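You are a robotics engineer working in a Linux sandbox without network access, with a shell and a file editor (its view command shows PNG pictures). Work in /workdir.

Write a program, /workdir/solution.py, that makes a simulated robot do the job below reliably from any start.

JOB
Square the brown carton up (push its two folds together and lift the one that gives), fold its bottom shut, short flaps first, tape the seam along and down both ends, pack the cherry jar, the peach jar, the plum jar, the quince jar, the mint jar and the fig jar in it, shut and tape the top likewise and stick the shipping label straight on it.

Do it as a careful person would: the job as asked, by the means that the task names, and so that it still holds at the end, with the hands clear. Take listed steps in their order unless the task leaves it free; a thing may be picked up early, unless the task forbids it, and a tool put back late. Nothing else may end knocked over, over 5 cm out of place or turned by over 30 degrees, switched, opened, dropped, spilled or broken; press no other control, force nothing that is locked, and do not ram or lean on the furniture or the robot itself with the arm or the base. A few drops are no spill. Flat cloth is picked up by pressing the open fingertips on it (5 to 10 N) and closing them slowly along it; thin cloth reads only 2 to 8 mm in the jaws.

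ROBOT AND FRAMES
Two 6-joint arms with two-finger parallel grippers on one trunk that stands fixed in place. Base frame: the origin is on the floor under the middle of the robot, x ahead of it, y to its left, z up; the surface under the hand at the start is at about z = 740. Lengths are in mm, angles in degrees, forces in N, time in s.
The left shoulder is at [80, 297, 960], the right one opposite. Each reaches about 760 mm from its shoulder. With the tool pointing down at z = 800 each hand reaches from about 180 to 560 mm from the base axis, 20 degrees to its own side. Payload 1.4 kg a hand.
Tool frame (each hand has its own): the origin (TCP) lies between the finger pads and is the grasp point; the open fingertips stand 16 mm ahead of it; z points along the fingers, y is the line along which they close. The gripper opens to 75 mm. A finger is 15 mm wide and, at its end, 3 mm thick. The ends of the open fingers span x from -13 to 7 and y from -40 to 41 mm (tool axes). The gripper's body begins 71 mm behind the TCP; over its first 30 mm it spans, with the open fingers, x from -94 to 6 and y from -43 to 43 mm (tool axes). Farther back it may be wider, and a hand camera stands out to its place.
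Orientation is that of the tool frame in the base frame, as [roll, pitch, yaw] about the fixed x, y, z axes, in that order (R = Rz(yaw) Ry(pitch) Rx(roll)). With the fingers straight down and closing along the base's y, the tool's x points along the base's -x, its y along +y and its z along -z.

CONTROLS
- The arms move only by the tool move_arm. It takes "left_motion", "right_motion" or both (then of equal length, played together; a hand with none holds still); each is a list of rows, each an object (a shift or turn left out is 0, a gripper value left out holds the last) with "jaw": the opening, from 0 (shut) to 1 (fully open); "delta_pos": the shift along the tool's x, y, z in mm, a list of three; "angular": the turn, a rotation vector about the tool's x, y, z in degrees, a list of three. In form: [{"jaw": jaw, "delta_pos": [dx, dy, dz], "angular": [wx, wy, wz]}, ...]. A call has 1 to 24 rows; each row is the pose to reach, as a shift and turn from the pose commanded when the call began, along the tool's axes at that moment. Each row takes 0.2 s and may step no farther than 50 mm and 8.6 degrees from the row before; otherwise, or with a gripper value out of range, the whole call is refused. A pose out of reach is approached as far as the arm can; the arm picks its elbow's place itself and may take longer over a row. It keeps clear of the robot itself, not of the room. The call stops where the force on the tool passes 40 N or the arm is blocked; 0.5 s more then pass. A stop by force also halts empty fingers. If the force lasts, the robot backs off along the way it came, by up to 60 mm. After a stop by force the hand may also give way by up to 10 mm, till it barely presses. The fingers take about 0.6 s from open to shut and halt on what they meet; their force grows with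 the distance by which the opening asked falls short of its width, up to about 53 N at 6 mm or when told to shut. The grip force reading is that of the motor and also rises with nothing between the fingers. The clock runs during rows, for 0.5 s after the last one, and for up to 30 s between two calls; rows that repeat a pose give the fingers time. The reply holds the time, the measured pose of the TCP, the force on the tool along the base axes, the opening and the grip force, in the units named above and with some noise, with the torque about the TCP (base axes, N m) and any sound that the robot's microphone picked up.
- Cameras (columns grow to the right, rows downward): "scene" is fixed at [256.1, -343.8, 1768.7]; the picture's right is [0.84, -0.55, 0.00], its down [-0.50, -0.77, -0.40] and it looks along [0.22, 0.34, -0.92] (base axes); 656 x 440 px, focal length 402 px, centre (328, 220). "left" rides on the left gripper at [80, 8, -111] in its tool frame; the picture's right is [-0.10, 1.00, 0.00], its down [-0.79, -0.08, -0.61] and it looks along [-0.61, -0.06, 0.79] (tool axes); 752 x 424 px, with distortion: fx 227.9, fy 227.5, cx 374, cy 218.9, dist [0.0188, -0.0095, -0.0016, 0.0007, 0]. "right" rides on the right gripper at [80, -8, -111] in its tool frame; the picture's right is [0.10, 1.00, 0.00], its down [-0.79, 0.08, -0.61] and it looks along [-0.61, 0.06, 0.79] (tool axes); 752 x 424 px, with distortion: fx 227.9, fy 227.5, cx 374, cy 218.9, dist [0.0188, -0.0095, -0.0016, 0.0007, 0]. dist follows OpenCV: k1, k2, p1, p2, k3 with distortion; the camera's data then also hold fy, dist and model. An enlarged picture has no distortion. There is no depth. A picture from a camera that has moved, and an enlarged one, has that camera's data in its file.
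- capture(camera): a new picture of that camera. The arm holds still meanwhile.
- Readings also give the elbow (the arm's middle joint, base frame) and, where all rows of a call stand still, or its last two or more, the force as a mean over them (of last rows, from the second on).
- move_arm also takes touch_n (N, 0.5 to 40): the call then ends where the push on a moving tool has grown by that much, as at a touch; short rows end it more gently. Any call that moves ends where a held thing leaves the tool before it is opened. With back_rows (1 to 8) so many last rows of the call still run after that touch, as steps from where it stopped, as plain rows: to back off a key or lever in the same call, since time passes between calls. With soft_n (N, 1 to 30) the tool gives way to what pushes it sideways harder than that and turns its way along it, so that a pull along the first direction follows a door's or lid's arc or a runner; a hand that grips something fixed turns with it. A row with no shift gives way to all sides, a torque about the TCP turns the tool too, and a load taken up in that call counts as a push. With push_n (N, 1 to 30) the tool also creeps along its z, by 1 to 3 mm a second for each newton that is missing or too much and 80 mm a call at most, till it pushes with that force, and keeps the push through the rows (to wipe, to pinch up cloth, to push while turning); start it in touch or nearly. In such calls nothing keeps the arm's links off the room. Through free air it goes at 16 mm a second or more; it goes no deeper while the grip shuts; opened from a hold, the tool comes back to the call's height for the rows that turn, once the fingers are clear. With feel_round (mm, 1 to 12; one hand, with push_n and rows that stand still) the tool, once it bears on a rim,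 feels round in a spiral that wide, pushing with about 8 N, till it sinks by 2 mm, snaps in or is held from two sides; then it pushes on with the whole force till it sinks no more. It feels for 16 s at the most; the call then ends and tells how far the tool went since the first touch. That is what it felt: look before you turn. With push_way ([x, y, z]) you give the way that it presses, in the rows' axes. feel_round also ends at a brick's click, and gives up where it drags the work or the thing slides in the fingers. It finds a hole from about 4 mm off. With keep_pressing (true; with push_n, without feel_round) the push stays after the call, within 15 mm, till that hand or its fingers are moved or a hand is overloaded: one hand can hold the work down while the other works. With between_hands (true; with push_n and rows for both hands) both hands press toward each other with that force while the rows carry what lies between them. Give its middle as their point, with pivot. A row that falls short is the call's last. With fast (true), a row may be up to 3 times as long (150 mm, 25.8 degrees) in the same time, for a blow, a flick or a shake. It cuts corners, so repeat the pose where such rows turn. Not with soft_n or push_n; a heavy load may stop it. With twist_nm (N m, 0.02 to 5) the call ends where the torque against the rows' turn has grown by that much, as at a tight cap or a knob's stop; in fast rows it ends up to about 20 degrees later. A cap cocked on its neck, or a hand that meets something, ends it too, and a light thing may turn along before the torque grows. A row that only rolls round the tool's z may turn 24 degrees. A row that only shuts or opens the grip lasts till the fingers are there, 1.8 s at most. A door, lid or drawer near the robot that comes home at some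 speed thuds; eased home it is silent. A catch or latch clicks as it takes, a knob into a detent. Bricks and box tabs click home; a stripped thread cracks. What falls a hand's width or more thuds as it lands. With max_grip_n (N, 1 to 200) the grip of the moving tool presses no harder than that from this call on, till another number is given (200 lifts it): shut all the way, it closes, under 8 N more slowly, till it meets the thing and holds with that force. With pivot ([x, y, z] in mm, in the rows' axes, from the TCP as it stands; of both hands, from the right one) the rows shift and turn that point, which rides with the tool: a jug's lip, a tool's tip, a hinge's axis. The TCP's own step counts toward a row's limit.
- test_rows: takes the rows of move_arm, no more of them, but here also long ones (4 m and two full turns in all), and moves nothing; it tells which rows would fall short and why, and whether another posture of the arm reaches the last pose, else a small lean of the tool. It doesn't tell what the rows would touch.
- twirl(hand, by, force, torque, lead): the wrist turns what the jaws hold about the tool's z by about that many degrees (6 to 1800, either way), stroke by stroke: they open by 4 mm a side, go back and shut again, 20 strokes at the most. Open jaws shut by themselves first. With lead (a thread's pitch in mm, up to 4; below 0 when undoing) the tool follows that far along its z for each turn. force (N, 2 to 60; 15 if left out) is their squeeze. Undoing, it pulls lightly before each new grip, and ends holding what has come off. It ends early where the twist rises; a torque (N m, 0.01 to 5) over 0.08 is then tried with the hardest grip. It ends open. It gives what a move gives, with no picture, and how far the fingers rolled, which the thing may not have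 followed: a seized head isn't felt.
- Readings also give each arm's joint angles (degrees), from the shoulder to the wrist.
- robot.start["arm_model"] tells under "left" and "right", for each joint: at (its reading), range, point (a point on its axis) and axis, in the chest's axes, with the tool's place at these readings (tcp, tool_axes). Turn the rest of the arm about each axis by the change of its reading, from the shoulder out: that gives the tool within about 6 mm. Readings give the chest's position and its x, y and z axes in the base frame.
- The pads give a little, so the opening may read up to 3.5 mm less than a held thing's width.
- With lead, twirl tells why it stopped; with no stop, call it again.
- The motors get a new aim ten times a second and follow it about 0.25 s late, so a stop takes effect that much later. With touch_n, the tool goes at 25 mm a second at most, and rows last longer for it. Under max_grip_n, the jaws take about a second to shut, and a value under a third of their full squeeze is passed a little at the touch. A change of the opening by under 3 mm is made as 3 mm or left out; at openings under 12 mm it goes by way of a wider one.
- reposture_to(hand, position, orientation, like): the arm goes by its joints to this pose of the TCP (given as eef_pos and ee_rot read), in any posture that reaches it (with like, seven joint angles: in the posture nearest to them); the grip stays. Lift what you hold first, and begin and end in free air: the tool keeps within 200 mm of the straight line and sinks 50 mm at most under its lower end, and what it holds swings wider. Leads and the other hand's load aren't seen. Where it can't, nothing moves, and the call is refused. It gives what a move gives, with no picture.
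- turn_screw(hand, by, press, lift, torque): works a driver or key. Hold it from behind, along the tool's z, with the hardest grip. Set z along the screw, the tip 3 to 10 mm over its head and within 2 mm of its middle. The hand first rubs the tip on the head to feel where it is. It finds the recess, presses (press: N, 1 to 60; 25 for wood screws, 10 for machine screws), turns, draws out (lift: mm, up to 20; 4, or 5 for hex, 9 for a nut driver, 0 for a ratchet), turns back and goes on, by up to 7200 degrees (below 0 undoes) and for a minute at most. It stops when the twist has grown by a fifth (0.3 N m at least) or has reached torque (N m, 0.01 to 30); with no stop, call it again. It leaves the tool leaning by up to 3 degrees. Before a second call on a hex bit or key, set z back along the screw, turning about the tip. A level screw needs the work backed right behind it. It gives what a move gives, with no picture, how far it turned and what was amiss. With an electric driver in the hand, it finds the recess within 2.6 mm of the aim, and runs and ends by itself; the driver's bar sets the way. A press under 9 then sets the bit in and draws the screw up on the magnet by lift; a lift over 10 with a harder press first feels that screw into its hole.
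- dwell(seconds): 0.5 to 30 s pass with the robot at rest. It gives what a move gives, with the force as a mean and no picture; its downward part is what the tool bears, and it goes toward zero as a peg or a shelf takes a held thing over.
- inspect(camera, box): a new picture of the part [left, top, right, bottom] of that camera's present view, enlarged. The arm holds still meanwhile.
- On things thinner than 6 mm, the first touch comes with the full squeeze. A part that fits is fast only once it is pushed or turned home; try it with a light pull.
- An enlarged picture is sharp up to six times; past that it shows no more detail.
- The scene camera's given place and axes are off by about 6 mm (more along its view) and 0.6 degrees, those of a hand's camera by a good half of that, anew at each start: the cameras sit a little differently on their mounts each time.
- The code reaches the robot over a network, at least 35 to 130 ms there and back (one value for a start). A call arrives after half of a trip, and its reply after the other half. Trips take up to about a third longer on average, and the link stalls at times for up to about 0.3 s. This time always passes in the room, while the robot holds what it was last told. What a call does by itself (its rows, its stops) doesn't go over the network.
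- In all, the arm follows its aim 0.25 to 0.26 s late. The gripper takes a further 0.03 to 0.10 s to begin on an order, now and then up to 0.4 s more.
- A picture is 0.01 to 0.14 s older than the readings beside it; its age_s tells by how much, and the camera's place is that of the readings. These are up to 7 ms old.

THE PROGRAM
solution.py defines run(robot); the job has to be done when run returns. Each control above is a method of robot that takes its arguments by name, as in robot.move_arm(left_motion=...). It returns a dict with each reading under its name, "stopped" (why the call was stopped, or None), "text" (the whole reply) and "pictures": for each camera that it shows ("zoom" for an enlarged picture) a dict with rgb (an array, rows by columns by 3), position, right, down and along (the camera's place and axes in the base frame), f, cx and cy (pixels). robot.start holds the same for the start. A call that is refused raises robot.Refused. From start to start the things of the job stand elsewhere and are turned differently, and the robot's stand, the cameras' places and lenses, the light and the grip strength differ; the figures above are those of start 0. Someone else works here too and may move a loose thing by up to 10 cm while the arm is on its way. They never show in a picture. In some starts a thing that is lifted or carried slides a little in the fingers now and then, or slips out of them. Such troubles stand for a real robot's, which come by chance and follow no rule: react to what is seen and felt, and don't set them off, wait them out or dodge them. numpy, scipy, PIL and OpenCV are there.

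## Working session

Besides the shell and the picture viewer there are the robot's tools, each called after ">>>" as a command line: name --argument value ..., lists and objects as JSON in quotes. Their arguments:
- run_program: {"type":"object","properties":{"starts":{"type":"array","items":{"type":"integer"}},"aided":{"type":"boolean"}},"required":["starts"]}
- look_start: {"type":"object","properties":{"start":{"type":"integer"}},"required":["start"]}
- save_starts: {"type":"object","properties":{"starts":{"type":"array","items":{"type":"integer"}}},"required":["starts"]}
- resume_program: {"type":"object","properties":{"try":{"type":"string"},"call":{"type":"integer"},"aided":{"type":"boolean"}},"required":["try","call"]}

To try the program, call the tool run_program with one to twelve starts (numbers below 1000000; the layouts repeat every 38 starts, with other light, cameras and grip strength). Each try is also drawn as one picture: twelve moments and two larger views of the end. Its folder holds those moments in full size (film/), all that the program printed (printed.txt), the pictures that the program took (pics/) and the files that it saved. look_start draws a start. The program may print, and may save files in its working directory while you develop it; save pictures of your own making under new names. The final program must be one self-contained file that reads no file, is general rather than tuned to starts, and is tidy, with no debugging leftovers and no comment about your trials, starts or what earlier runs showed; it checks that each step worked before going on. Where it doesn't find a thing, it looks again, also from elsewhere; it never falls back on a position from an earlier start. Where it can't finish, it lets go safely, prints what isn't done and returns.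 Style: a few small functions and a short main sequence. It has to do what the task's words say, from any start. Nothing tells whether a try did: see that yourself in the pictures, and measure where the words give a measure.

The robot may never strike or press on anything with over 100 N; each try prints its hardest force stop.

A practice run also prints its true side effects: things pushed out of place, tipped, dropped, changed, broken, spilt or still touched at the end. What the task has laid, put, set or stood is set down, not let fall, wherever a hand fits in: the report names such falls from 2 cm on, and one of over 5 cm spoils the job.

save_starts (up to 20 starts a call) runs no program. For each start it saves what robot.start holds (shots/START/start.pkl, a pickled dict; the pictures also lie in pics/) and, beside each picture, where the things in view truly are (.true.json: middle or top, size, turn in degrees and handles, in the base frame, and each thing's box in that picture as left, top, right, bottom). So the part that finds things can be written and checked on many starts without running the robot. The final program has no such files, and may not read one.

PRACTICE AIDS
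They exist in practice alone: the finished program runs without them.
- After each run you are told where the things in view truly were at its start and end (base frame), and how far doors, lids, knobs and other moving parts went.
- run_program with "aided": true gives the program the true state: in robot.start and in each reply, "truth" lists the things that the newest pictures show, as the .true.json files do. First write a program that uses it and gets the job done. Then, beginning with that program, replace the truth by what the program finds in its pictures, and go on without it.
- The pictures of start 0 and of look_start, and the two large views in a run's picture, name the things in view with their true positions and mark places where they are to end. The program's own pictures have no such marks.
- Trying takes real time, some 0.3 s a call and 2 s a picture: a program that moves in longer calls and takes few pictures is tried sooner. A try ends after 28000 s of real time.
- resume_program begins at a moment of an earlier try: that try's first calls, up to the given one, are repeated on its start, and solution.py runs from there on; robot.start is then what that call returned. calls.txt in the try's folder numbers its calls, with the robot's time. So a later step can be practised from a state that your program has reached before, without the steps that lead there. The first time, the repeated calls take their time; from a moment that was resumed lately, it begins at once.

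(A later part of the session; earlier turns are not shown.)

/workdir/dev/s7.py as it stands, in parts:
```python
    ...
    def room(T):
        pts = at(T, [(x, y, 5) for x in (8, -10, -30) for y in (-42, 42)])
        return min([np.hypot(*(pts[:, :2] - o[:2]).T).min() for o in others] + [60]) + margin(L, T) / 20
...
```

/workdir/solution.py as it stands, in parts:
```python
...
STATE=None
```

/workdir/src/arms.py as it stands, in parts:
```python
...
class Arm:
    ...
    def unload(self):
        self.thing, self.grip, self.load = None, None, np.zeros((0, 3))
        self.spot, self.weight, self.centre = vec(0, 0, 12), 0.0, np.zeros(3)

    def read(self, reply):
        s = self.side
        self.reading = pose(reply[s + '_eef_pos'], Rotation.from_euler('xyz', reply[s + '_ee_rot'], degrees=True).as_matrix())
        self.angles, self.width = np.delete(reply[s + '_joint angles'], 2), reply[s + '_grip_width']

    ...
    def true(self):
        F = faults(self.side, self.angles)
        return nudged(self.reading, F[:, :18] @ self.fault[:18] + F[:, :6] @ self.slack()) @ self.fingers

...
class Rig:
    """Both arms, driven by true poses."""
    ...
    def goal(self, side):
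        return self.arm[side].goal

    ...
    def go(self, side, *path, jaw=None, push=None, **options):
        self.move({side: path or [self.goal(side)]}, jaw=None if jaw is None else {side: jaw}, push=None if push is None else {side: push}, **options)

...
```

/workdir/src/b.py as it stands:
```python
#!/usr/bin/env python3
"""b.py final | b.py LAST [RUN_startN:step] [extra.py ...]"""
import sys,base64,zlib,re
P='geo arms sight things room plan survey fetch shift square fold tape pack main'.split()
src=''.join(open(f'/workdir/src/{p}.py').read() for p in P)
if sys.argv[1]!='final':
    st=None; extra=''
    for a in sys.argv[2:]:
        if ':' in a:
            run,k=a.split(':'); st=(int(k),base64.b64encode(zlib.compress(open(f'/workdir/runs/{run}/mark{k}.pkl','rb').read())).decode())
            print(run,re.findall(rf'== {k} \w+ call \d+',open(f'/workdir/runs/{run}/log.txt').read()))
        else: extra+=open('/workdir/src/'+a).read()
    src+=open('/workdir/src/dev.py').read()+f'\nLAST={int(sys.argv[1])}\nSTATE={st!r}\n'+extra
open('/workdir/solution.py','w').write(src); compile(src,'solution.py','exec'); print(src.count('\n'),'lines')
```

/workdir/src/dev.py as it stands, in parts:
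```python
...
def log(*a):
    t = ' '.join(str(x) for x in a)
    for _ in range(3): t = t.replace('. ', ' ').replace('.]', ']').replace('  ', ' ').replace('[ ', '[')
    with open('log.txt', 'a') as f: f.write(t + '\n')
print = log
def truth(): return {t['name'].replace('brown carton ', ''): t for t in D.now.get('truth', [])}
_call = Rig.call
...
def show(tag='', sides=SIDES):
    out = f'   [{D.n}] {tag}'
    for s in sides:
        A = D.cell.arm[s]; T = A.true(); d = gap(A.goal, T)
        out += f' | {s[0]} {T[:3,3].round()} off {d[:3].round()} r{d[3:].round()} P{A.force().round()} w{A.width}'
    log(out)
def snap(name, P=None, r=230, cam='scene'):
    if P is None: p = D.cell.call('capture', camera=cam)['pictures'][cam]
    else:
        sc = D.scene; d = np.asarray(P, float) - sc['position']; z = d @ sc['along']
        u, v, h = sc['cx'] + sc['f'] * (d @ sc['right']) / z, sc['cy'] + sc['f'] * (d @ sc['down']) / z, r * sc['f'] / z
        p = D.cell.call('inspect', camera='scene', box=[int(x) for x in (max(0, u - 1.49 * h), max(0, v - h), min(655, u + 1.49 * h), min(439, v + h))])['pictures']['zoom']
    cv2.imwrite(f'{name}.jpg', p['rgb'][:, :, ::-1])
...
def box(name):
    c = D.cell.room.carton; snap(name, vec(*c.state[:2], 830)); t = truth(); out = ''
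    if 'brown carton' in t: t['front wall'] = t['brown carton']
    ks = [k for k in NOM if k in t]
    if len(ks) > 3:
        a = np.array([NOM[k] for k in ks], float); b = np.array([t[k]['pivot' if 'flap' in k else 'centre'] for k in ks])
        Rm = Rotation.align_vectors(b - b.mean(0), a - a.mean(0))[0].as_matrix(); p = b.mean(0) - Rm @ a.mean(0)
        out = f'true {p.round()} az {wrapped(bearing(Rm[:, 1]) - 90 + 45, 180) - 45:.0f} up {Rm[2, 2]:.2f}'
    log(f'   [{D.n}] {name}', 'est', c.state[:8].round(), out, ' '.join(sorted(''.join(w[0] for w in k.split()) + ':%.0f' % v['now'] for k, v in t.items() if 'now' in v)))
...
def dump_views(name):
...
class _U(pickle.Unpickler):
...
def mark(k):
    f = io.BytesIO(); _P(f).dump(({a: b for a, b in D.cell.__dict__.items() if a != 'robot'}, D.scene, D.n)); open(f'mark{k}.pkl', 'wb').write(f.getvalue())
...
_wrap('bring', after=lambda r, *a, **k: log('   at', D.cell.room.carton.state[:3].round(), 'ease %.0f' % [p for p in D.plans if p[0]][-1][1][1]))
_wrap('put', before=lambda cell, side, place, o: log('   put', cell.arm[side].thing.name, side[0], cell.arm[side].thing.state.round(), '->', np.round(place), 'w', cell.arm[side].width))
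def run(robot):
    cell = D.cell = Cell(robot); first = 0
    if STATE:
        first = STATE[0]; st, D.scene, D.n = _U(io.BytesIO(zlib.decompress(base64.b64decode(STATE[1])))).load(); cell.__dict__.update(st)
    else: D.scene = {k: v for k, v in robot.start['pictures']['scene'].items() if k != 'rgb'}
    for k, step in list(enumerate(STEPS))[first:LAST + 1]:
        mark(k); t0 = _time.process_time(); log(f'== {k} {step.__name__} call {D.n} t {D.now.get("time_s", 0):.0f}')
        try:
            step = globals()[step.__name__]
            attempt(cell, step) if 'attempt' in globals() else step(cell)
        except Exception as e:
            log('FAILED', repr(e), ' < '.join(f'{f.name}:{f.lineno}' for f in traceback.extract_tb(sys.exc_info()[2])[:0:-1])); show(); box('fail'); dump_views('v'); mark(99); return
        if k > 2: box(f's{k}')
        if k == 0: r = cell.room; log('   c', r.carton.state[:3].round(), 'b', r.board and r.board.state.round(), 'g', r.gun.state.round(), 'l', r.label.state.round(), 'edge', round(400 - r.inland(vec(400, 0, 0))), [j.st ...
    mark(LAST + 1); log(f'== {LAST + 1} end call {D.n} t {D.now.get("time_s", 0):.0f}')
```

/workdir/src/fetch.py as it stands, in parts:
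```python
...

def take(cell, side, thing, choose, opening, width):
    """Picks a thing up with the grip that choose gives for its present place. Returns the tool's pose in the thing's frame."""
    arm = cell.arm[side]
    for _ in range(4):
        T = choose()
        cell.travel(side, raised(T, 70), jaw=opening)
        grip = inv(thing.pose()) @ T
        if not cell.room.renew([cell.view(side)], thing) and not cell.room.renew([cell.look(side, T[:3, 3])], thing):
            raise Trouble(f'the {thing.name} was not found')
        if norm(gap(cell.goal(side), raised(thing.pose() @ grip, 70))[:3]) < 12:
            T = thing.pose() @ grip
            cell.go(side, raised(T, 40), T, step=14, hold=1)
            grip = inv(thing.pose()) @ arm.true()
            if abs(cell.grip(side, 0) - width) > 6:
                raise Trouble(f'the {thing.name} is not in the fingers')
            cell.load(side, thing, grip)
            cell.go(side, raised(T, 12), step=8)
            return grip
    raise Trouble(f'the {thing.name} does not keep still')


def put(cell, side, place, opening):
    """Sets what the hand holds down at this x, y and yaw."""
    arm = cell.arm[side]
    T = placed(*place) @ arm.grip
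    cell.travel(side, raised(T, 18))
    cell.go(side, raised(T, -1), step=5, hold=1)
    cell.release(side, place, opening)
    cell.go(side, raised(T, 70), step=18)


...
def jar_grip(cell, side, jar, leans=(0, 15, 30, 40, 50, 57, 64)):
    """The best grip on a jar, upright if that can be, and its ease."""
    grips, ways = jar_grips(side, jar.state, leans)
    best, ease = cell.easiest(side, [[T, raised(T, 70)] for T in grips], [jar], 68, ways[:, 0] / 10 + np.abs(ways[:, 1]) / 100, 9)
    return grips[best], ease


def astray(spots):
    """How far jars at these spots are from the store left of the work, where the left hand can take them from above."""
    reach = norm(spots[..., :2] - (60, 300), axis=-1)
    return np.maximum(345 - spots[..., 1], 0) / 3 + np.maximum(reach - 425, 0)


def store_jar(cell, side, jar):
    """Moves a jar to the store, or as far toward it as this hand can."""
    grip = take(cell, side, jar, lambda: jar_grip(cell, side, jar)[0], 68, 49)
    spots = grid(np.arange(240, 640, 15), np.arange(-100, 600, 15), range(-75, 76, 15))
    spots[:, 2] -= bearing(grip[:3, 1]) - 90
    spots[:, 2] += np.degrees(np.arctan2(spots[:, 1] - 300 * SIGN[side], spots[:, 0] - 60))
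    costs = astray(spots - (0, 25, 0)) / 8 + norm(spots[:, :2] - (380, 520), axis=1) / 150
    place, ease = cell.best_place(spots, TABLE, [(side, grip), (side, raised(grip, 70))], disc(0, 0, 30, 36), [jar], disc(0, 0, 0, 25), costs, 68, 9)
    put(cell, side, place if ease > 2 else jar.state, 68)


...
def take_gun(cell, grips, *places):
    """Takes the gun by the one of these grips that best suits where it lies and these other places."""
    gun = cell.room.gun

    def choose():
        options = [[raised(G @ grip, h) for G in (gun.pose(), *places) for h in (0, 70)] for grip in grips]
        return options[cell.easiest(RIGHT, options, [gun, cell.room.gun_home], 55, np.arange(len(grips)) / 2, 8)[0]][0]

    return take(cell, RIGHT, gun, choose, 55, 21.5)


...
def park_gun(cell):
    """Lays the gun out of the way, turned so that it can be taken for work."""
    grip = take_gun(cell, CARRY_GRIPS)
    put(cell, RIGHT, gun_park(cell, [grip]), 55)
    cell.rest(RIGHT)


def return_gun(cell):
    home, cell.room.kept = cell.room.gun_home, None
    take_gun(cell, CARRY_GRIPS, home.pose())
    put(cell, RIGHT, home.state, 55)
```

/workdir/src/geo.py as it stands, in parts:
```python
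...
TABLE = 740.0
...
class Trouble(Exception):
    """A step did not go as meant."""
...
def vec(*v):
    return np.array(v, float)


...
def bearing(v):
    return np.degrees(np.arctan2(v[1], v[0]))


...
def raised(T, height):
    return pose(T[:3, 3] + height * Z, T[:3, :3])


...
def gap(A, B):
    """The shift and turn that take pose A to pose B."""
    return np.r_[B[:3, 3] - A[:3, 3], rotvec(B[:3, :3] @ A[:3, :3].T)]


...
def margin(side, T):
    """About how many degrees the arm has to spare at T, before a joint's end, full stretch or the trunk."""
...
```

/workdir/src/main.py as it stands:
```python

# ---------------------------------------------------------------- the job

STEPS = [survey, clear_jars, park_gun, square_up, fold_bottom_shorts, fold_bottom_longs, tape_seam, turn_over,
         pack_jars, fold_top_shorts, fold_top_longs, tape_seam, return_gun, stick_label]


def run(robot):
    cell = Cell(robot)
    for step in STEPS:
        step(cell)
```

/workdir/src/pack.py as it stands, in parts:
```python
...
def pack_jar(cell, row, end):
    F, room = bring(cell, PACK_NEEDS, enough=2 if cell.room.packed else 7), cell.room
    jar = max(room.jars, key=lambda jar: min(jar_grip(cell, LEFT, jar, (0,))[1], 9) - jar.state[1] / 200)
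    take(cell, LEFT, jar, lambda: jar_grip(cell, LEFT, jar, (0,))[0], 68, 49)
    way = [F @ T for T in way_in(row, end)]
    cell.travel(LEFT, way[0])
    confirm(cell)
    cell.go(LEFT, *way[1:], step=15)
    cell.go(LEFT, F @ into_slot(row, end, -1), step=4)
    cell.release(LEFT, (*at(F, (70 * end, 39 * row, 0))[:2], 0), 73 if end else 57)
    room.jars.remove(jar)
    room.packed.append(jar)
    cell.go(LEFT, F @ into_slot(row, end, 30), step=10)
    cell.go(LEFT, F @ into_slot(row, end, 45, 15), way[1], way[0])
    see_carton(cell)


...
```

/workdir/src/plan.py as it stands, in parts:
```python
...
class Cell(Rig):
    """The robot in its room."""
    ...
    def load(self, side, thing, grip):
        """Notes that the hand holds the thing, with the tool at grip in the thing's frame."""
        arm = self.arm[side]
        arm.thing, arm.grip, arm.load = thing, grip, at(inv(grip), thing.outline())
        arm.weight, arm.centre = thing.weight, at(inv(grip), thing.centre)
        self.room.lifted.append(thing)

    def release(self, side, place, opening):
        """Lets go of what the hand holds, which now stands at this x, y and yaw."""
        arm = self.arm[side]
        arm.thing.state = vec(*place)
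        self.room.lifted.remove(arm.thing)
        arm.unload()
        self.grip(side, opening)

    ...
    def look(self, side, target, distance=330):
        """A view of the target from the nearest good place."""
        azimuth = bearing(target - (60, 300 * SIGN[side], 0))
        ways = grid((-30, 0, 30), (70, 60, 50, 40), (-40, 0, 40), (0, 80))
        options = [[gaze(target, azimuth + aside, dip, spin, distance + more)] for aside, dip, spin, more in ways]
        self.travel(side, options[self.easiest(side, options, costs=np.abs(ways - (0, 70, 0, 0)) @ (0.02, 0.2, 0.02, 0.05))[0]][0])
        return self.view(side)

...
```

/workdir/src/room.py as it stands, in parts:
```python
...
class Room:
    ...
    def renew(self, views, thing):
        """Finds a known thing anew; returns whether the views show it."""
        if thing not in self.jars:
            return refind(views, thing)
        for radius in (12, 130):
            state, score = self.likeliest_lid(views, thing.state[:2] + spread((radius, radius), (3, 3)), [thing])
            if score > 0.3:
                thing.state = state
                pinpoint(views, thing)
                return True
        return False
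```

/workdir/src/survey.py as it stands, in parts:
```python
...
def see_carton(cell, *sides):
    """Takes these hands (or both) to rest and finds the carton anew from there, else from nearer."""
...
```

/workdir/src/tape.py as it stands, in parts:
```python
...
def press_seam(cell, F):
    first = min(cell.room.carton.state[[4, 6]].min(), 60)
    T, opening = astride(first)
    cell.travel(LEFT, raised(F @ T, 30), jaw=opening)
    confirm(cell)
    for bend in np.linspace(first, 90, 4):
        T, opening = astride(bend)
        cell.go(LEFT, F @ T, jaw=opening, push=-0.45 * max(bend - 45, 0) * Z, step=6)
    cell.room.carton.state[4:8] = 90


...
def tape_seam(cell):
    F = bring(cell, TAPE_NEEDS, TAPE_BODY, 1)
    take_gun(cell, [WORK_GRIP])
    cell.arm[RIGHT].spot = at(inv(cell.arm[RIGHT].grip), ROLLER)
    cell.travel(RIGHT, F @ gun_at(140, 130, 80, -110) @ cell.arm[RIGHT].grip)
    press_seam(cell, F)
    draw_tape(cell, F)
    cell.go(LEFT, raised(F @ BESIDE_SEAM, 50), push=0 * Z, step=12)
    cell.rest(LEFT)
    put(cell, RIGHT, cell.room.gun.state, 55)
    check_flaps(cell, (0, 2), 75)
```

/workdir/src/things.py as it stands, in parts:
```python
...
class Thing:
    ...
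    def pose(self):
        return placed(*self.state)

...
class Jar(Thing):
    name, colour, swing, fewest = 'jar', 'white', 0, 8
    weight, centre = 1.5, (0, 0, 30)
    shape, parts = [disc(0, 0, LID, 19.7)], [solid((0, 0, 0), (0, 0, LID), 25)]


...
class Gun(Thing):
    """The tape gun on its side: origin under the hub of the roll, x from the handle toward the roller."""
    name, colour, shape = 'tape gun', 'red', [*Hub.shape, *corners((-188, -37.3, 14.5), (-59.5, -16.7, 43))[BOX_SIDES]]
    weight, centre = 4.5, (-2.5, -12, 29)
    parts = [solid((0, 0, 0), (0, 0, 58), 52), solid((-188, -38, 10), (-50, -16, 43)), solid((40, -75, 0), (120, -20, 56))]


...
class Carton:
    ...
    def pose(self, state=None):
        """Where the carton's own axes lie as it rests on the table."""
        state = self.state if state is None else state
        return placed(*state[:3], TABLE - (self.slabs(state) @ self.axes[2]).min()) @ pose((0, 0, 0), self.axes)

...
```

```bash
cd /workdir/src; python3 - <<'E'
import re
def sub(f,a,b,n=1):
    s=open(f).read(); assert a in s,(f,a); open(f,'w').write(s.replace(a,b) if n==0 else s.replace(a,b,n))
sub('room.py',"                thing.state = state\n","                thing.state = vec(*state[:2], thing.state[2])\n")
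sub('things.py',"    weight, centre = 1.5, (0, 0, 30)\n","    weight, centre, width, opening = 1.5, (0, 0, 30), 49, 68\n")
sub('things.py',"    weight, centre = 4.5, (-2.5, -12, 29)\n","    weight, centre, width, opening = 4.5, (-2.5, -12, 29), 21.5, 55\n")
sub('fetch.py','''def take(cell, side, thing, choose, opening, width):''','''def locate(cell, side, thing):
    """Finds a thing anew from where the hand is, else from elsewhere."""
    for distance in (None, 330, 420):
        view = cell.look(side, vec(*thing.state[:2], TABLE + 40), distance) if distance else cell.view(side)
        if cell.room.renew([view], thing):
            return
    raise Trouble(f'the {thing.name} was not found')


def take(cell, side, thing, choose):''')
sub('fetch.py','''jaw=opening)
        grip = inv(thing.pose()) @ T
        if not cell.room.renew([cell.view(side)], thing) and not cell.room.renew([cell.look(side, T[:3, 3])], thing):
            raise Trouble(f'the {thing.name} was not found')
''','''jaw=thing.opening)
        grip = inv(thing.pose()) @ T
        locate(cell, side, thing)
''')
sub('fetch.py',"- width) > 6","- thing.width) > 6")
sub('fetch.py',"def put(cell, side, place, opening):","def put(cell, side, place):")
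sub('fetch.py',"cell.release(side, place, opening)","cell.release(side, place, arm.thing.opening)")
sub('fetch.py','''def astray(spots):''','''def astray(spots, spare=0):''')
sub('fetch.py',"np.maximum(345 - spots[..., 1], 0) / 3 + np.maximum(reach - 425, 0)","np.maximum(345 + spare - spots[..., 1], 0) / 3 + np.maximum(reach + spare - 430, 0)")
sub('fetch.py','''def store_jar(cell, side, jar):
    """Moves a jar to the store, or as far toward it as this hand can."""
    grip = take(cell, side, jar, lambda: jar_grip(cell, side, jar)[0], 68, 49)
''','''def store_jar(cell, side):
    """Sets the jar in this hand down in the store, or as far toward it as the hand can."""
    jar, grip = cell.arm[side].thing, cell.arm[side].grip
''')
sub('fetch.py',"astray(spots - (0, 25, 0)) / 8","astray(spots, 25) / 8")
sub('fetch.py',"else jar.state, 68)","else jar.state)")
sub('fetch.py',"        store_jar(cell, side, jar)\n","        take(cell, side, jar, lambda: jar_grip(cell, side, jar)[0])\n        store_jar(cell, side)\n")
sub('fetch.py',"choose, 55, 21.5)","choose)")
sub('fetch.py',"[grip]), 55)","[grip]))")
sub('fetch.py',"home.state, 55)","home.state)")
sub('tape.py',"cell.room.gun.state, 55)","cell.room.gun.state)")
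sub('pack.py',"(0,))[0], 68, 49)","(0,))[0])")
sub('dev.py',"lambda cell, side, place, o:","lambda cell, side, place:")
open('main.py','w').write('''

# ---------------------------------------------------------------- the job

STEPS = [survey, clear_jars, park_gun, square_up, fold_bottom_shorts, fold_bottom_longs, tape_seam, turn_over,
         pack_jars, fold_top_shorts, fold_top_longs, tape_seam, return_gun, stick_label]


def back_off(cell, side):
    """Lets a hand's push go, and takes the hand out of the work."""
    arm = cell.arm[side]
    cell.go(side, arm.true(), push=0 * Z, jaw=None if arm.thing or arm.width < 1.5 else arm.width + 20, hold=2)
    ways = [raised(cell.goal(side) @ pose((0, 0, -back)), up) for back, up in ((10, 60), (40, 30), (50, 0), (0, 0))]
    cell.go(side, max(ways, key=lambda T: min(margin(side, T), 2)), step=15)


def recover(cell):
    """Gets both hands clear and empty, and finds out where what they held now is."""
    lost = {side: arm.thing for side, arm in cell.arm.items() if arm.thing and abs(arm.width - arm.thing.width) > 8}
    for side in lost:
        T = cell.arm[side].true() @ inv(cell.arm[side].grip)
        cell.release(side, (*T[:2, 3], bearing(T[:3, 0])), 40)
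    for side in SIDES:
        back_off(cell, side)
    for side, arm in cell.arm.items():
        if side in lost:
            locate(cell, side, lost[side])
        elif isinstance(arm.thing, Jar):
            store_jar(cell, side)
        elif arm.thing:
            put(cell, side, arm.thing.state)
        arm.unload()
    see_carton(cell)


def attempt(cell, step, tries=4):
    """Does a step; after a trouble it clears up and tries again."""
    for k in range(tries):
        try:
            if k:
                recover(cell)
            return step(cell)
        except Trouble as trouble:
            print(f'{step.__name__}: {trouble}')
    raise Trouble(step.__name__)


def run(robot):
    cell = Cell(robot)
    for step in STEPS:
        attempt(cell, step)
''')
# dev: several states, failure pictures at each trouble
sub('b.py',"st=None;","st={};")
sub('b.py',"st=(int(k),base64.b64encode(zlib.compress(open(f'/workdir/runs/{run}/mark{k}.pkl','rb').read())).decode())","st[a]=(int(k),base64.b64encode(zlib.compress(open(f'/workdir/runs/{run}/mark{k}.pkl','rb').read())).decode())")
sub('dev.py','''    if STATE:
        first = STATE[0]; st, D.scene, D.n = _U(io.BytesIO(zlib.decompress(base64.b64decode(STATE[1])))).load(); cell.__dict__.update(st)
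''','''    if STATE and robot.start['time_s'] > 1:
        sts = [(k, *_U(io.BytesIO(zlib.decompress(base64.b64decode(b)))).load()) for k, b in STATE.values()]
        first, st, D.scene, D.n = min(sts, key=lambda e: sum(norm(gap(e[1]['arm'][s].reading, cell.arm[s].reading)) for s in SIDES)); cell.__dict__.update(st)
''')
sub('dev.py',"def run(robot):",'''def _trouble(cell):
    e = sys.exc_info(); D.k = getattr(D, 'k', 0) + 1
    log('TROUBLE', D.k, str(e[1])[:90], ' < '.join(f'{f.name}:{f.lineno}' for f in traceback.extract_tb(e[2])[:0:-1] if f.name != 'g')); show(); box(f'tr{D.k}'); dump_views(f'v{D.k}_')
    log('   truth', {k.split()[0 if 'jar' in k else -1]: np.round(v['centre']).tolist() for k, v in truth().items() if ('jar' in k or 'gun' in k or 'label' in k) and 'centre' in v})
def print(*a): _trouble(D.cell) if sys.exc_info()[0] else log(*a)
def run(robot):''')
sub('dev.py',"print = log\n","")
sub('dev.py',"show(); box('fail'); dump_views('v'); mark(99)","show(); box('fail'); mark(99)")
sub('dev.py',"    if len(ks) > 3:","    if len(ks) > 3 and c.state[3] < 172:")
E
cat > x2.py <<'E'

_go = Rig.move
def _m(self, paths, *a, **k):
    _go(self, paths, *a, **k)
    names = [f.name for f in traceback.extract_stack()]
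    w = [f for f in traceback.extract_stack() if f.name in WATCH]
    if w and 'travel' not in names and 'confirm' not in names:
        show(f'{w[-1].name}:{w[-1].lineno}', list(paths))
        if w[-1].name in SNAP:
            snap(f'm{D.n:04d}', vec(*self.room.carton.state[:2], 800)); t = truth()
            log('        ', ' '.join(sorted(''.join(w[0] for w in k.split()) + ':%.0f' % v['now'] for k, v in t.items() if 'now' in v)))
Rig.move = _m
WATCH = SNAP = ()
E
echo "WATCH=SNAP=('hook_flap','open_tube','stand_up','drag')" > w.py
./b.py 3 x2.py w.py
```

```text
1827 lines
```

>>> run_program --starts '[0,20,26,16,9,32]' --aided true

```text
start 0: the program ran to its end; ended at 412 s after 204 calls; force stops 4, the hardest at 46 N; side effects: post carton left is still touched; post carton back bottom is still touched; picture: runs/060_start0/film.png
truly, at the start (base frame, mm): cherry jar middle [309.0, 326.0, 770.0], turned 97.0 degrees; brown carton inside top [446.0, 82.0, 818.0], turned -100.0 degrees; peach jar middle [533.0, 352.0, 770.0], turned -122.0 degrees; plum jar middle [638.0, 96.0, 770.0], turned 178.0 degrees; quince jar middle [450.0, 271.0, 770.0], turned -102.0 degrees; mint jar middle [346.0, 230.0, 770.0], turned -161.0 degrees; fig jar middle [637.0, 280.0, 770.0], turned -55.0 degrees; shipping label middle [539.0, -456.0, 815.0], turned -91.0 degrees; brown carton back bottom flap middle [376.0, -58.0, 751.0], turned to 0.0 degrees (shut 90.0, open 0.0); brown carton front bottom flap middle [402.0, 90.0, 742.0], turned to 0.0 degrees (shut 90.0, open 0.0); brown carton back wall middle [458.0, -72.0, 751.0], turned to 178.0 degrees (shut 90.0, open 0.0); brown carton left bottom flap middle [412.0, 124.0, 748.0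], turned to 0.0 degrees (shut 90.0, open 0.0); brown carton left wall middle [491.0, 110.0, 748.0], turned to 2.0 degrees (shut 90.0, open 0.0); brown carton back top flap middle [541.0, -87.0, 751.0], turned to 0.0 degrees (shut 90.0, open 0.0); brown carton front top flap middle [567.0, 60.0, 742.0], turned to 0.0 degrees (shut 90.0, open 0.0); brown carton left top flap middle [570.0, 96.0, 748.0], turned to 0.0 degrees (shut 90.0, open 0.0)
truly, at the end (base frame, mm): brown carton middle [485.0, 76.0, 746.0], turned -99.0 degrees; brown carton inside top [446.0, 80.0, 822.0], turned -99.0 degrees; peach jar middle [297.0, 493.0, 770.0], turned -43.0 degrees; plum jar middle [371.0, 515.0, 770.0], turned 170.0 degrees; quince jar middle [327.0, 415.0, 770.0], turned -75.0 degrees; mint jar middle [432.0, 369.0, 770.0], turned 148.0 degrees; fig jar middle [396.0, 445.0, 770.0], turned -92.0 degrees; shipping label middle [539.0, -456.0, 815.0], turned -91.0 degrees; brown carton right bottom flap middle [377.0, -94.0, 742.0], turned to 0.0 degrees (shut 90.0, open 0.0); brown carton left wall middle [491.0, 110.0, 753.0], turned to 2.0 degrees (shut 90.0, open 0.0); brown carton left top flap middle [570.0, 97.0, 753.0], turned to 0.0 degrees (shut 90.0, open 0.0); brown carton back bottom flap middle [378.0, -59.0, 749.0], turned to 0.4 degrees (shut 90.0, open 0.0); brown carton front top flap middle [568.0, 62.0, 746.0], turned to 0.0 degrees (shut 90.0, open 0.0); brown carton back wall middle [461.0, -72.0, 749.0], turned to 178.0 degrees (shut 90.0, open 0.0); brown carton left bottom flap middle [412.0, 123.0, 753.0], turned to 0.0 degrees (shut 90.0, open 0.0); brown carton front bottom flap middle [403.0, 90.0, 746.0], turned to 0.0 degrees (shut 90.0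, open 0.0)
truly, parts that move: brown carton back bottom flap turns from 90 (shut) to 0 (open) degrees: 0 at the start, 0 to 0.4 on the way, 0.4 at the end; brown carton front bottom flap turns from 90 (shut) to 0 (open) degrees: 0 at the start, 0 to 0.1 on the way, 0 at the end; brown carton back wall turns from 90 (shut) to 0 (open) degrees: 178 at the start, 178 to 178 on the way, 178 at the end; brown carton left bottom flap turns from 90 (shut) to 0 (open) degrees: 0 at the start, 0 to 0 on the way, 0 at the end; brown carton left wall turns from 90 (shut) to 0 (open) degrees: 2 at the start, 2 to 2 on the way, 2 at the end; brown carton back top flap turns from 90 (shut) to 0 (open) degrees: 0 at the start, 0 to 0 on the way, 0 at the end; brown carton front top flap turns from 90 (shut) to 0 (open) degrees: 0 at the start, 0 to 0 on the way, 0 at the end; brown carton left top flap turns from 90 (shut) to 0 (open) degrees: 0 at the start, 0 to 0 on the way, 0 at the end

start 20: the program ran to its end; ended at 188 s after 108 calls; force stops 0; side effects: none; picture: runs/060_start20/film.png
truly, at the start (base frame, mm): brown carton middle [332.0, 91.0, 742.0], turned -91.0 degrees; cherry jar middle [275.0, 354.0, 770.0], turned -71.0 degrees; brown carton inside top [292.0, 92.0, 818.0], turned -91.0 degrees; peach jar middle [254.0, 262.0, 770.0], turned 62.0 degrees; plum jar middle [521.0, 45.0, 770.0], turned -31.0 degrees; quince jar middle [483.0, 268.0, 770.0], turned -106.0 degrees; mint jar middle [578.0, 239.0, 770.0], turned -171.0 degrees; fig jar middle [507.0, 446.0, 770.0], turned 176.0 degrees; shipping label middle [386.0, -473.0, 815.0], turned -109.0 degrees; brown carton back bottom flap middle [244.0, -57.0, 751.0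], turned to 0.0 degrees (shut 90.0, open 0.0); brown carton back wall middle [328.0, -59.0, 751.0], turned to 178.0 degrees (shut 90.0, open 0.0); brown carton front bottom flap middle [248.0, 93.0, 742.0], turned to 0.0 degrees (shut 90.0, open 0.0); brown carton left bottom flap middle [253.0, 128.0, 748.0], turned to 0.0 degrees (shut 90.0, open 0.0); brown carton left wall middle [332.0, 126.0, 748.0], turned to 2.0 degrees (shut 90.0, open 0.0); brown carton back top flap middle [412.0, -61.0, 751.0], turned to 0.0 degrees (shut 90.0, open 0.0); brown carton front top flap middle [415.0, 89.0, 742.0], turned to 0.0 degrees (shut 90.0, open 0.0)
truly, at the end (base frame, mm): brown carton middle [332.0, 91.0, 742.0], turned -91.0 degrees; cherry jar middle [275.0, 354.0, 770.0], turned -71.0 degrees; brown carton inside top [292.0, 92.0, 818.0], turned -91.0 degrees; peach jar middle [254.0, 262.0, 770.0], turned 62.0 degrees; plum jar middle [521.0, 45.0, 770.0], turned -31.0 degrees; quince jar middle [483.0, 268.0, 770.0], turned -106.0 degrees; mint jar middle [578.0, 239.0, 770.0], turned -171.0 degrees; fig jar middle [507.0, 446.0, 770.0], turned 176.0 degrees; shipping label middle [386.0, -473.0, 815.0], turned -109.0 degrees; brown carton left top flap middle [412.0, 124.0, 748.0], turned to 0.0 degrees (shut 90.0, open 0.0); brown carton front top flap middle [415.0, 89.0, 742.0], turned to 0.0 degrees (shut 90.0, open 0.0); leaflet middle [674.0, -34.0, 873.0], turned -90.0 degrees; brown carton left wall middle [332.0, 126.0, 748.0], turned to 2.0 degrees (shut 90.0, open 0.0); brown carton back top flap middle [412.0, -61.0, 751.0], turned to 0.0 degrees (shut 90.0, open 0.0); brown carton left bottom flap middle [253.0, 128.0, 748.0], turned to 0.0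 degrees (shut 90.0, open 0.0); brown carton back wall middle [328.0, -59.0, 751.0], turned to 178.0 degrees (shut 90.0, open 0.0)
truly, parts that move: brown carton back bottom flap turns from 90 (shut) to 0 (open) degrees: 0 at the start, 0 to 0 on the way, 0 at the end; brown carton back wall turns from 90 (shut) to 0 (open) degrees: 178 at the start, 178 to 178 on the way, 178 at the end; brown carton front bottom flap turns from 90 (shut) to 0 (open) degrees: 0 at the start, 0 to 0 on the way, 0 at the end; brown carton left bottom flap turns from 90 (shut) to 0 (open) degrees: 0 at the start, 0 to 0 on the way, 0 at the end; brown carton left wall turns from 90 (shut) to 0 (open) degrees: 2 at the start, 2 to 2 on the way, 2 at the end; brown carton back top flap turns from 90 (shut) to 0 (open) degrees: 0 at the start, 0 to 0 on the way, 0 at the end; brown carton front top flap turns from 90 (shut) to 0 (open) degrees: 0 at the start, 0 to 0 on the way, 0 at the end; brown carton left top flap turns from 90 (shut) to 0 (open) degrees: 0 at the start, 0 to 0 on the way, 0 at the end

start 26: the program ran to its end; ended at 276 s after 142 calls; force stops 4, the hardest at 53 N; side effects: post carton left top is still touched; post carton back bottom is still touched; picture: runs/060_start26/film.png
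truly, at the start (base frame, mm): brown carton middle [404.0, 137.0, 742.0], turned -6.0 degrees; cherry jar middle [219.0, 383.0, 770.0], turned -173.0 degrees; brown carton inside top [400.0, 97.0, 818.0], turned -6.0 degrees; peach jar middle [452.0, 282.0, 770.0], turned -17.0 degrees; plum jar middle [504.0, 387.0, 770.0], turned 65.0 degrees; quince jar middle [395.0, 496.0, 770.0], turned 178.0 degrees; mint jar middle [281.0, 467.0, 770.0], turned -178.0 degrees; fig jar middle [552.0, 299.0, 770.0], turned 111.0 degrees; shipping label middle [389.0, -399.0, 815.0], turned -102.0 degrees; brown carton left bottom flap middle [361.0, 61.0, 748.0], turned to 0.0 degrees (shut 90.0, open 0.0); brown carton left wall middle [369.0, 140.0, 748.0], turned to 2.0 degrees (shut 90.0, open 0.0); brown carton front bottom flap middle [396.0, 53.0, 742.0], turned to 0.0 degrees (shut 90.0, open 0.0); brown carton left top flap middle [377.0, 220.0, 748.0], turned to 0.0 degrees (shut 90.0, open 0.0); brown carton front top flap middle [413.0, 220.0, 742.0], turned to 0.0 degrees (shut 90.0, open 0.0); brown carton back bottom flap middle [545.0, 39.0, 751.0], turned to 0.0 degrees (shut 90.0, open 0.0); brown carton back wall middle [553.0, 122.0, 751.0], turned to 178.0 degrees (shut 90.0, open 0.0)
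truly, at the end (base frame, mm): brown carton middle [409.0, 137.0, 742.0], turned -6.0 degrees; cherry jar middle [219.0, 383.0, 770.0], turned -173.0 degrees; brown carton inside top [405.0, 98.0, 818.0], turned -6.0 degrees; peach jar middle [448.0, 378.0, 770.0], turned -1.0 degrees; plum jar middle [372.0, 409.0, 770.0], turned 165.0 degrees; quince jar middle [395.0, 496.0, 770.0], turned 178.0 degrees; mint jar middle [281.0, 467.0, 770.0], turned -178.0 degrees; fig jar middle [337.0, 567.0, 770.0], turned -129.0 degrees; shipping label middle [389.0, -399.0, 815.0], turned -102.0 degrees; brown carton front top flap middle [417.0, 221.0, 742.0], turned to -0.1 degrees (shut 90.0, open 0.0); brown carton back bottom flap middle [550.0, 39.0, 750.0], turned to 0.6 degrees (shut 90.0, open 0.0); brown carton left top flap middle [382.0, 220.0, 748.0], turned to 0.5 degrees (shut 90.0, open 0.0); brown carton right bottom flap middle [585.0, 39.0, 744.0], turned to -0.1 degrees (shut 90.0, open 0.0); brown carton left wall middle [374.0, 141.0, 748.0], turned to 2.0 degrees (shut 90.0, open 0.0); brown carton back wall middle [558.0, 122.0, 751.0], turned to 178.0 degrees (shut 90.0, open 0.0); brown carton front bottom flap middle [401.0, 54.0, 742.0], turned to 0.0 degrees (shut 90.0, open 0.0)
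truly, parts that move: brown carton left bottom flap turns from 90 (shut) to 0 (open) degrees: 0 at the start, 0 to 0 on the way, 0 at the end; brown carton left wall turns from 90 (shut) to 0 (open) degrees: 2 at the start, 2 to 2 on the way, 2 at the end; brown carton front bottom flap turns from 90 (shut) to 0 (open) degrees: 0 at the start, 0 to 0 on the way, 0 at the end; brown carton left top flap turns from 90 (shut) to 0 (open) degrees: 0 at the start, 0 to 0.6 on the way, 0.5 at the end; brown carton front top flap turns from 90 (shut) to 0 (open) degrees: 0 at the start, -0.1 to 0 on the way, -0.1 at the end; brown carton back bottom flap turns from 90 (shut) to 0 (open) degrees: 0 at the start, 0 to 0.6 on the way, 0.6 at the end; brown carton back wall turns from 90 (shut) to 0 (open) degrees: 178 at the start, 178 to 178 on the way, 178 at the end; brown carton right bottom flap turns from 90 (shut) to 0 (open) degrees: -0 at the start, -0.2 to -0 on the way, -0.1 at the end

start 16: the program ran to its end; ended at 217 s after 113 calls; force stops 4, the hardest at 60 N; side effects: post jar is still touched; picture: runs/060_start16/film.png
truly, at the start (base frame, mm): brown carton middle [460.0, 21.0, 742.0], turned -96.0 degrees; cherry jar middle [511.0, 303.0, 770.0], turned -140.0 degrees; brown carton inside top [421.0, 25.0, 818.0], turned -96.0 degrees; peach jar middle [561.0, 182.0, 770.0], turned 13.0 degrees; plum jar middle [716.0, 39.0, 770.0], turned 118.0 degrees; quince jar middle [619.0, 299.0, 770.0], turned -37.0 degrees; mint jar middle [698.0, 206.0, 770.0], turned 126.0 degrees; fig jar middle [468.0, 186.0, 770.0], turned 0.0 degrees; shipping label middle [751.0, -509.0, 815.0], turned -107.0 degrees; brown carton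 back bottom flap middle [362.0, -120.0, 751.0], turned to 0.0 degrees (shut 90.0, open 0.0); brown carton back wall middle [446.0, -128.0, 751.0], turned to 178.0 degrees (shut 90.0, open 0.0); brown carton front bottom flap middle [377.0, 29.0, 742.0], turned to 0.0 degrees (shut 90.0, open 0.0); brown carton left bottom flap middle [384.0, 64.0, 748.0], turned to 0.0 degrees (shut 90.0, open 0.0); brown carton back top flap middle [529.0, -136.0, 751.0], turned to 0.0 degrees (shut 90.0, open 0.0); brown carton left wall middle [464.0, 56.0, 748.0], turned to 2.0 degrees (shut 90.0, open 0.0); brown carton front top flap middle [544.0, 13.0, 742.0], turned to 0.0 degrees (shut 90.0, open 0.0)
truly, at the end (base frame, mm): brown carton middle [460.0, 21.0, 742.0], turned -96.0 degrees; cherry jar middle [384.0, 513.0, 832.0], turned -103.0 degrees; brown carton inside top [421.0, 25.0, 818.0], turned -96.0 degrees; peach jar middle [416.0, 449.0, 770.0], turned 81.0 degrees; plum jar middle [716.0, 39.0, 770.0], turned 118.0 degrees; quince jar middle [385.0, 522.0, 771.0], turned -63.0 degrees; mint jar middle [385.0, 364.0, 770.0], turned -176.0 degrees; fig jar middle [480.0, 380.0, 770.0], turned 47.0 degrees; shipping label middle [751.0, -509.0, 815.0], turned -107.0 degrees; brown carton right bottom flap middle [363.0, -155.0, 744.0], turned to -0.0 degrees (shut 90.0, open 0.0); brown carton back bottom flap middle [362.0, -120.0, 751.0], turned to 0.0 degrees (shut 90.0, open 0.0); brown carton right wall middle [442.0, -163.0, 744.0], turned to 2.0 degrees (shut 90.0, open 0.0); brown carton back wall middle [446.0, -128.0, 751.0], turned to 178.0 degrees (shut 90.0, open 0.0)
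truly, parts that move: brown carton back bottom flap turns from 90 (shut) to 0 (open) degrees: 0 at the start, 0 to 0 on the way, 0 at the end; brown carton back wall turns from 90 (shut) to 0 (open) degrees: 178 at the start, 178 to 178 on the way, 178 at the end; brown carton front bottom flap turns from 90 (shut) to 0 (open) degrees: 0 at the start, 0 to 0 on the way, 0 at the end; brown carton left bottom flap turns from 90 (shut) to 0 (open) degrees: 0 at the start, 0 to 0 on the way, 0 at the end; brown carton back top flap turns from 90 (shut) to 0 (open) degrees: 0 at the start, 0 to 0 on the way, 0 at the end; brown carton left wall turns from 90 (shut) to 0 (open) degrees: 2 at the start, 2 to 2 on the way, 2 at the end; brown carton front top flap turns from 90 (shut) to 0 (open) degrees: 0 at the start, 0 to 0 on the way, 0 at the end; brown carton right bottom flap turns from 90 (shut) to 0 (open) degrees: -0 at the start, -0 to -0 on the way, -0 at the end

start 9: the program ran to its end; ended at 179 s after 102 calls; force stops 0; side effects: none; picture: runs/060_start9/film.png
truly, at the start (base frame, mm): brown carton middle [508.0, 115.0, 742.0], turned -87.0 degrees; cherry jar middle [434.0, 298.0, 770.0], turned 159.0 degrees; brown carton inside top [468.0, 113.0, 818.0], turned -87.0 degrees; peach jar middle [330.0, 244.0, 770.0], turned -130.0 degrees; plum jar middle [525.0, 525.0, 770.0], turned -178.0 degrees; quince jar middle [695.0, 195.0, 770.0], turned 15.0 degrees; mint jar middle [350.0, 395.0, 770.0], turned -92.0 degrees; fig jar middle [594.0, 511.0, 770.0], turned -88.0 degrees; shipping label middle [552.0, -402.0, 815.0], turned -97.0 degrees; brown carton back bottom flap middle [433.0, -39.0, 751.0], turned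 to 0.0 degrees (shut 90.0, open 0.0); brown carton right bottom flap middle [439.0, -74.0, 744.0], turned to -0.0 degrees (shut 90.0, open 0.0); brown carton front bottom flap middle [424.0, 110.0, 742.0], turned to 0.0 degrees (shut 90.0, open 0.0); brown carton left bottom flap middle [426.0, 146.0, 748.0], turned to 0.0 degrees (shut 90.0, open 0.0); brown carton back wall middle [516.0, -35.0, 751.0], turned to 178.0 degrees (shut 90.0, open 0.0); brown carton left wall middle [506.0, 150.0, 748.0], turned to 2.0 degrees (shut 90.0, open 0.0); brown carton back top flap middle [600.0, -30.0, 751.0], turned to 0.0 degrees (shut 90.0, open 0.0)
truly, at the end (base frame, mm): brown carton middle [508.0, 115.0, 742.0], turned -87.0 degrees; cherry jar middle [434.0, 298.0, 770.0], turned 159.0 degrees; brown carton inside top [468.0, 113.0, 818.0], turned -87.0 degrees; peach jar middle [330.0, 244.0, 770.0], turned -130.0 degrees; plum jar middle [525.0, 525.0, 770.0], turned -178.0 degrees; quince jar middle [728.0, 193.0, 770.0], turned 16.0 degrees; mint jar middle [350.0, 395.0, 770.0], turned -92.0 degrees; fig jar middle [594.0, 511.0, 770.0], turned -88.0 degrees; shipping label middle [552.0, -402.0, 815.0], turned -97.0 degrees; brown carton left top flap middle [585.0, 155.0, 748.0], turned to 0.0 degrees (shut 90.0, open 0.0); brown carton front top flap middle [591.0, 120.0, 742.0], turned to 0.0 degrees (shut 90.0, open 0.0); brown carton left wall middle [506.0, 150.0, 748.0], turned to 2.0 degrees (shut 90.0, open 0.0); brown carton back top flap middle [600.0, -30.0, 751.0], turned to 0.0 degrees (shut 90.0, open 0.0); leaflet middle [844.0, 11.0, 873.0], turned -92.0 degrees; brown carton left bottom flap middle [426.0, 146.0, 748.0], turned to 0.0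 degrees (shut 90.0, open 0.0); brown carton back wall middle [516.0, -35.0, 751.0], turned to 178.0 degrees (shut 90.0, open 0.0)
truly, parts that move: brown carton back bottom flap turns from 90 (shut) to 0 (open) degrees: 0 at the start, 0 to 0 on the way, 0 at the end; brown carton right bottom flap turns from 90 (shut) to 0 (open) degrees: -0 at the start, -0 to -0 on the way, -0 at the end; brown carton front bottom flap turns from 90 (shut) to 0 (open) degrees: 0 at the start, 0 to 0 on the way, 0 at the end; brown carton left bottom flap turns from 90 (shut) to 0 (open) degrees: 0 at the start, 0 to 0 on the way, 0 at the end; brown carton back wall turns from 90 (shut) to 0 (open) degrees: 178 at the start, 178 to 178 on the way, 178 at the end; brown carton left wall turns from 90 (shut) to 0 (open) degrees: 2 at the start, 2 to 2 on the way, 2 at the end; brown carton back top flap turns from 90 (shut) to 0 (open) degrees: 0 at the start, 0 to 0 on the way, 0 at the end; brown carton left top flap turns from 90 (shut) to 0 (open) degrees: 0 at the start, 0 to 0 on the way, 0 at the end

start 32: the program ran to its end; ended at 681 s after 382 calls; force stops 0; side effects: none; picture: runs/060_start32/film.png
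truly, at the start (base frame, mm): brown carton middle [390.0, 24.0, 742.0], turned -88.0 degrees; cherry jar middle [618.0, 273.0, 770.0], turned 179.0 degrees; brown carton inside top [351.0, 23.0, 818.0], turned -88.0 degrees; peach jar middle [366.0, 334.0, 770.0], turned -26.0 degrees; plum jar middle [424.0, 235.0, 770.0], turned -174.0 degrees; quince jar middle [470.0, 327.0, 770.0], turned -26.0 degrees; mint jar middle [669.0, -120.0, 770.0], turned -150.0 degrees; fig jar middle [515.0, 418.0, 770.0], turned 50.0 degrees; shipping label middle [560.0, -513.0, 815.0], turned -93.0 degrees; brown carton back bottom flap middle [311.0, -128.0, 751.0], turned to 0.0 degrees (shut 90.0, open 0.0); brown carton front bottom flap middle [306.0, 21.0, 742.0], turned to 0.0 degrees (shut 90.0, open 0.0); brown carton left bottom flap middle [309.0, 57.0, 748.0], turned to 0.0 degrees (shut 90.0, open 0.0); brown carton back wall middle [395.0, -126.0, 751.0], turned to 178.0 degrees (shut 90.0, open 0.0); brown carton left wall middle [389.0, 59.0, 748.0], turned to 2.0 degrees (shut 90.0, open 0.0); brown carton back top flap middle [479.0, -123.0, 751.0], turned to 0.0 degrees (shut 90.0, open 0.0); brown carton front top flap middle [474.0, 27.0, 742.0], turned to 0.0 degrees (shut 90.0, open 0.0)
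truly, at the end (base frame, mm): brown carton middle [390.0, 24.0, 742.0], turned -88.0 degrees; cherry jar middle [410.0, 523.0, 770.0], turned -73.0 degrees; brown carton inside top [351.0, 23.0, 818.0], turned -88.0 degrees; peach jar middle [376.0, 355.0, 770.0], turned -69.0 degrees; plum jar middle [377.0, 442.0, 770.0], turned -105.0 degrees; quince jar middle [481.0, 344.0, 770.0], turned -36.0 degrees; mint jar middle [669.0, -120.0, 770.0], turned -150.0 degrees; fig jar middle [448.0, 412.0, 770.0], turned 69.0 degrees; shipping label middle [560.0, -513.0, 815.0], turned -93.0 degrees; brown carton left top flap middle [469.0, 62.0, 748.0], turned to 0.0 degrees (shut 90.0, open 0.0); brown carton left wall middle [389.0, 59.0, 748.0], turned to 2.0 degrees (shut 90.0, open 0.0); brown carton back bottom flap middle [311.0, -128.0, 751.0], turned to 0.0 degrees (shut 90.0, open 0.0); brown carton front top flap middle [474.0, 27.0, 742.0], turned to 0.0 degrees (shut 90.0, open 0.0); brown carton right wall middle [396.0, -161.0, 744.0], turned to 2.0 degrees (shut 90.0, open 0.0); brown carton back wall middle [395.0, -126.0, 751.0], turned to 178.0 degrees (shut 90.0, open 0.0); brown carton left bottom flap middle [309.0, 57.0, 748.0], turned to 0.0 degrees (shut 90.0, open 0.0)
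truly, parts that move: brown carton back bottom flap turns from 90 (shut) to 0 (open) degrees: 0 at the start, 0 to 0 on the way, 0 at the end; brown carton front bottom flap turns from 90 (shut) to 0 (open) degrees: 0 at the start, 0 to 0 on the way, 0 at the end; brown carton left bottom flap turns from 90 (shut) to 0 (open) degrees: 0 at the start, 0 to 0 on the way, 0 at the end; brown carton back wall turns from 90 (shut) to 0 (open) degrees: 178 at the start, 178 to 178 on the way, 178 at the end; brown carton left wall turns from 90 (shut) to 0 (open) degrees: 2 at the start, 2 to 2 on the way, 2 at the end; brown carton back top flap turns from 90 (shut) to 0 (open) degrees: 0 at the start, 0 to 0 on the way, 0 at the end; brown carton front top flap turns from 90 (shut) to 0 (open) degrees: 0 at the start, 0 to 0 on the way, 0 at the end; brown carton left top flap turns from 90 (shut) to 0 (open) degrees: 0 at the start, 0 to 0 on the way, 0 at the end
```

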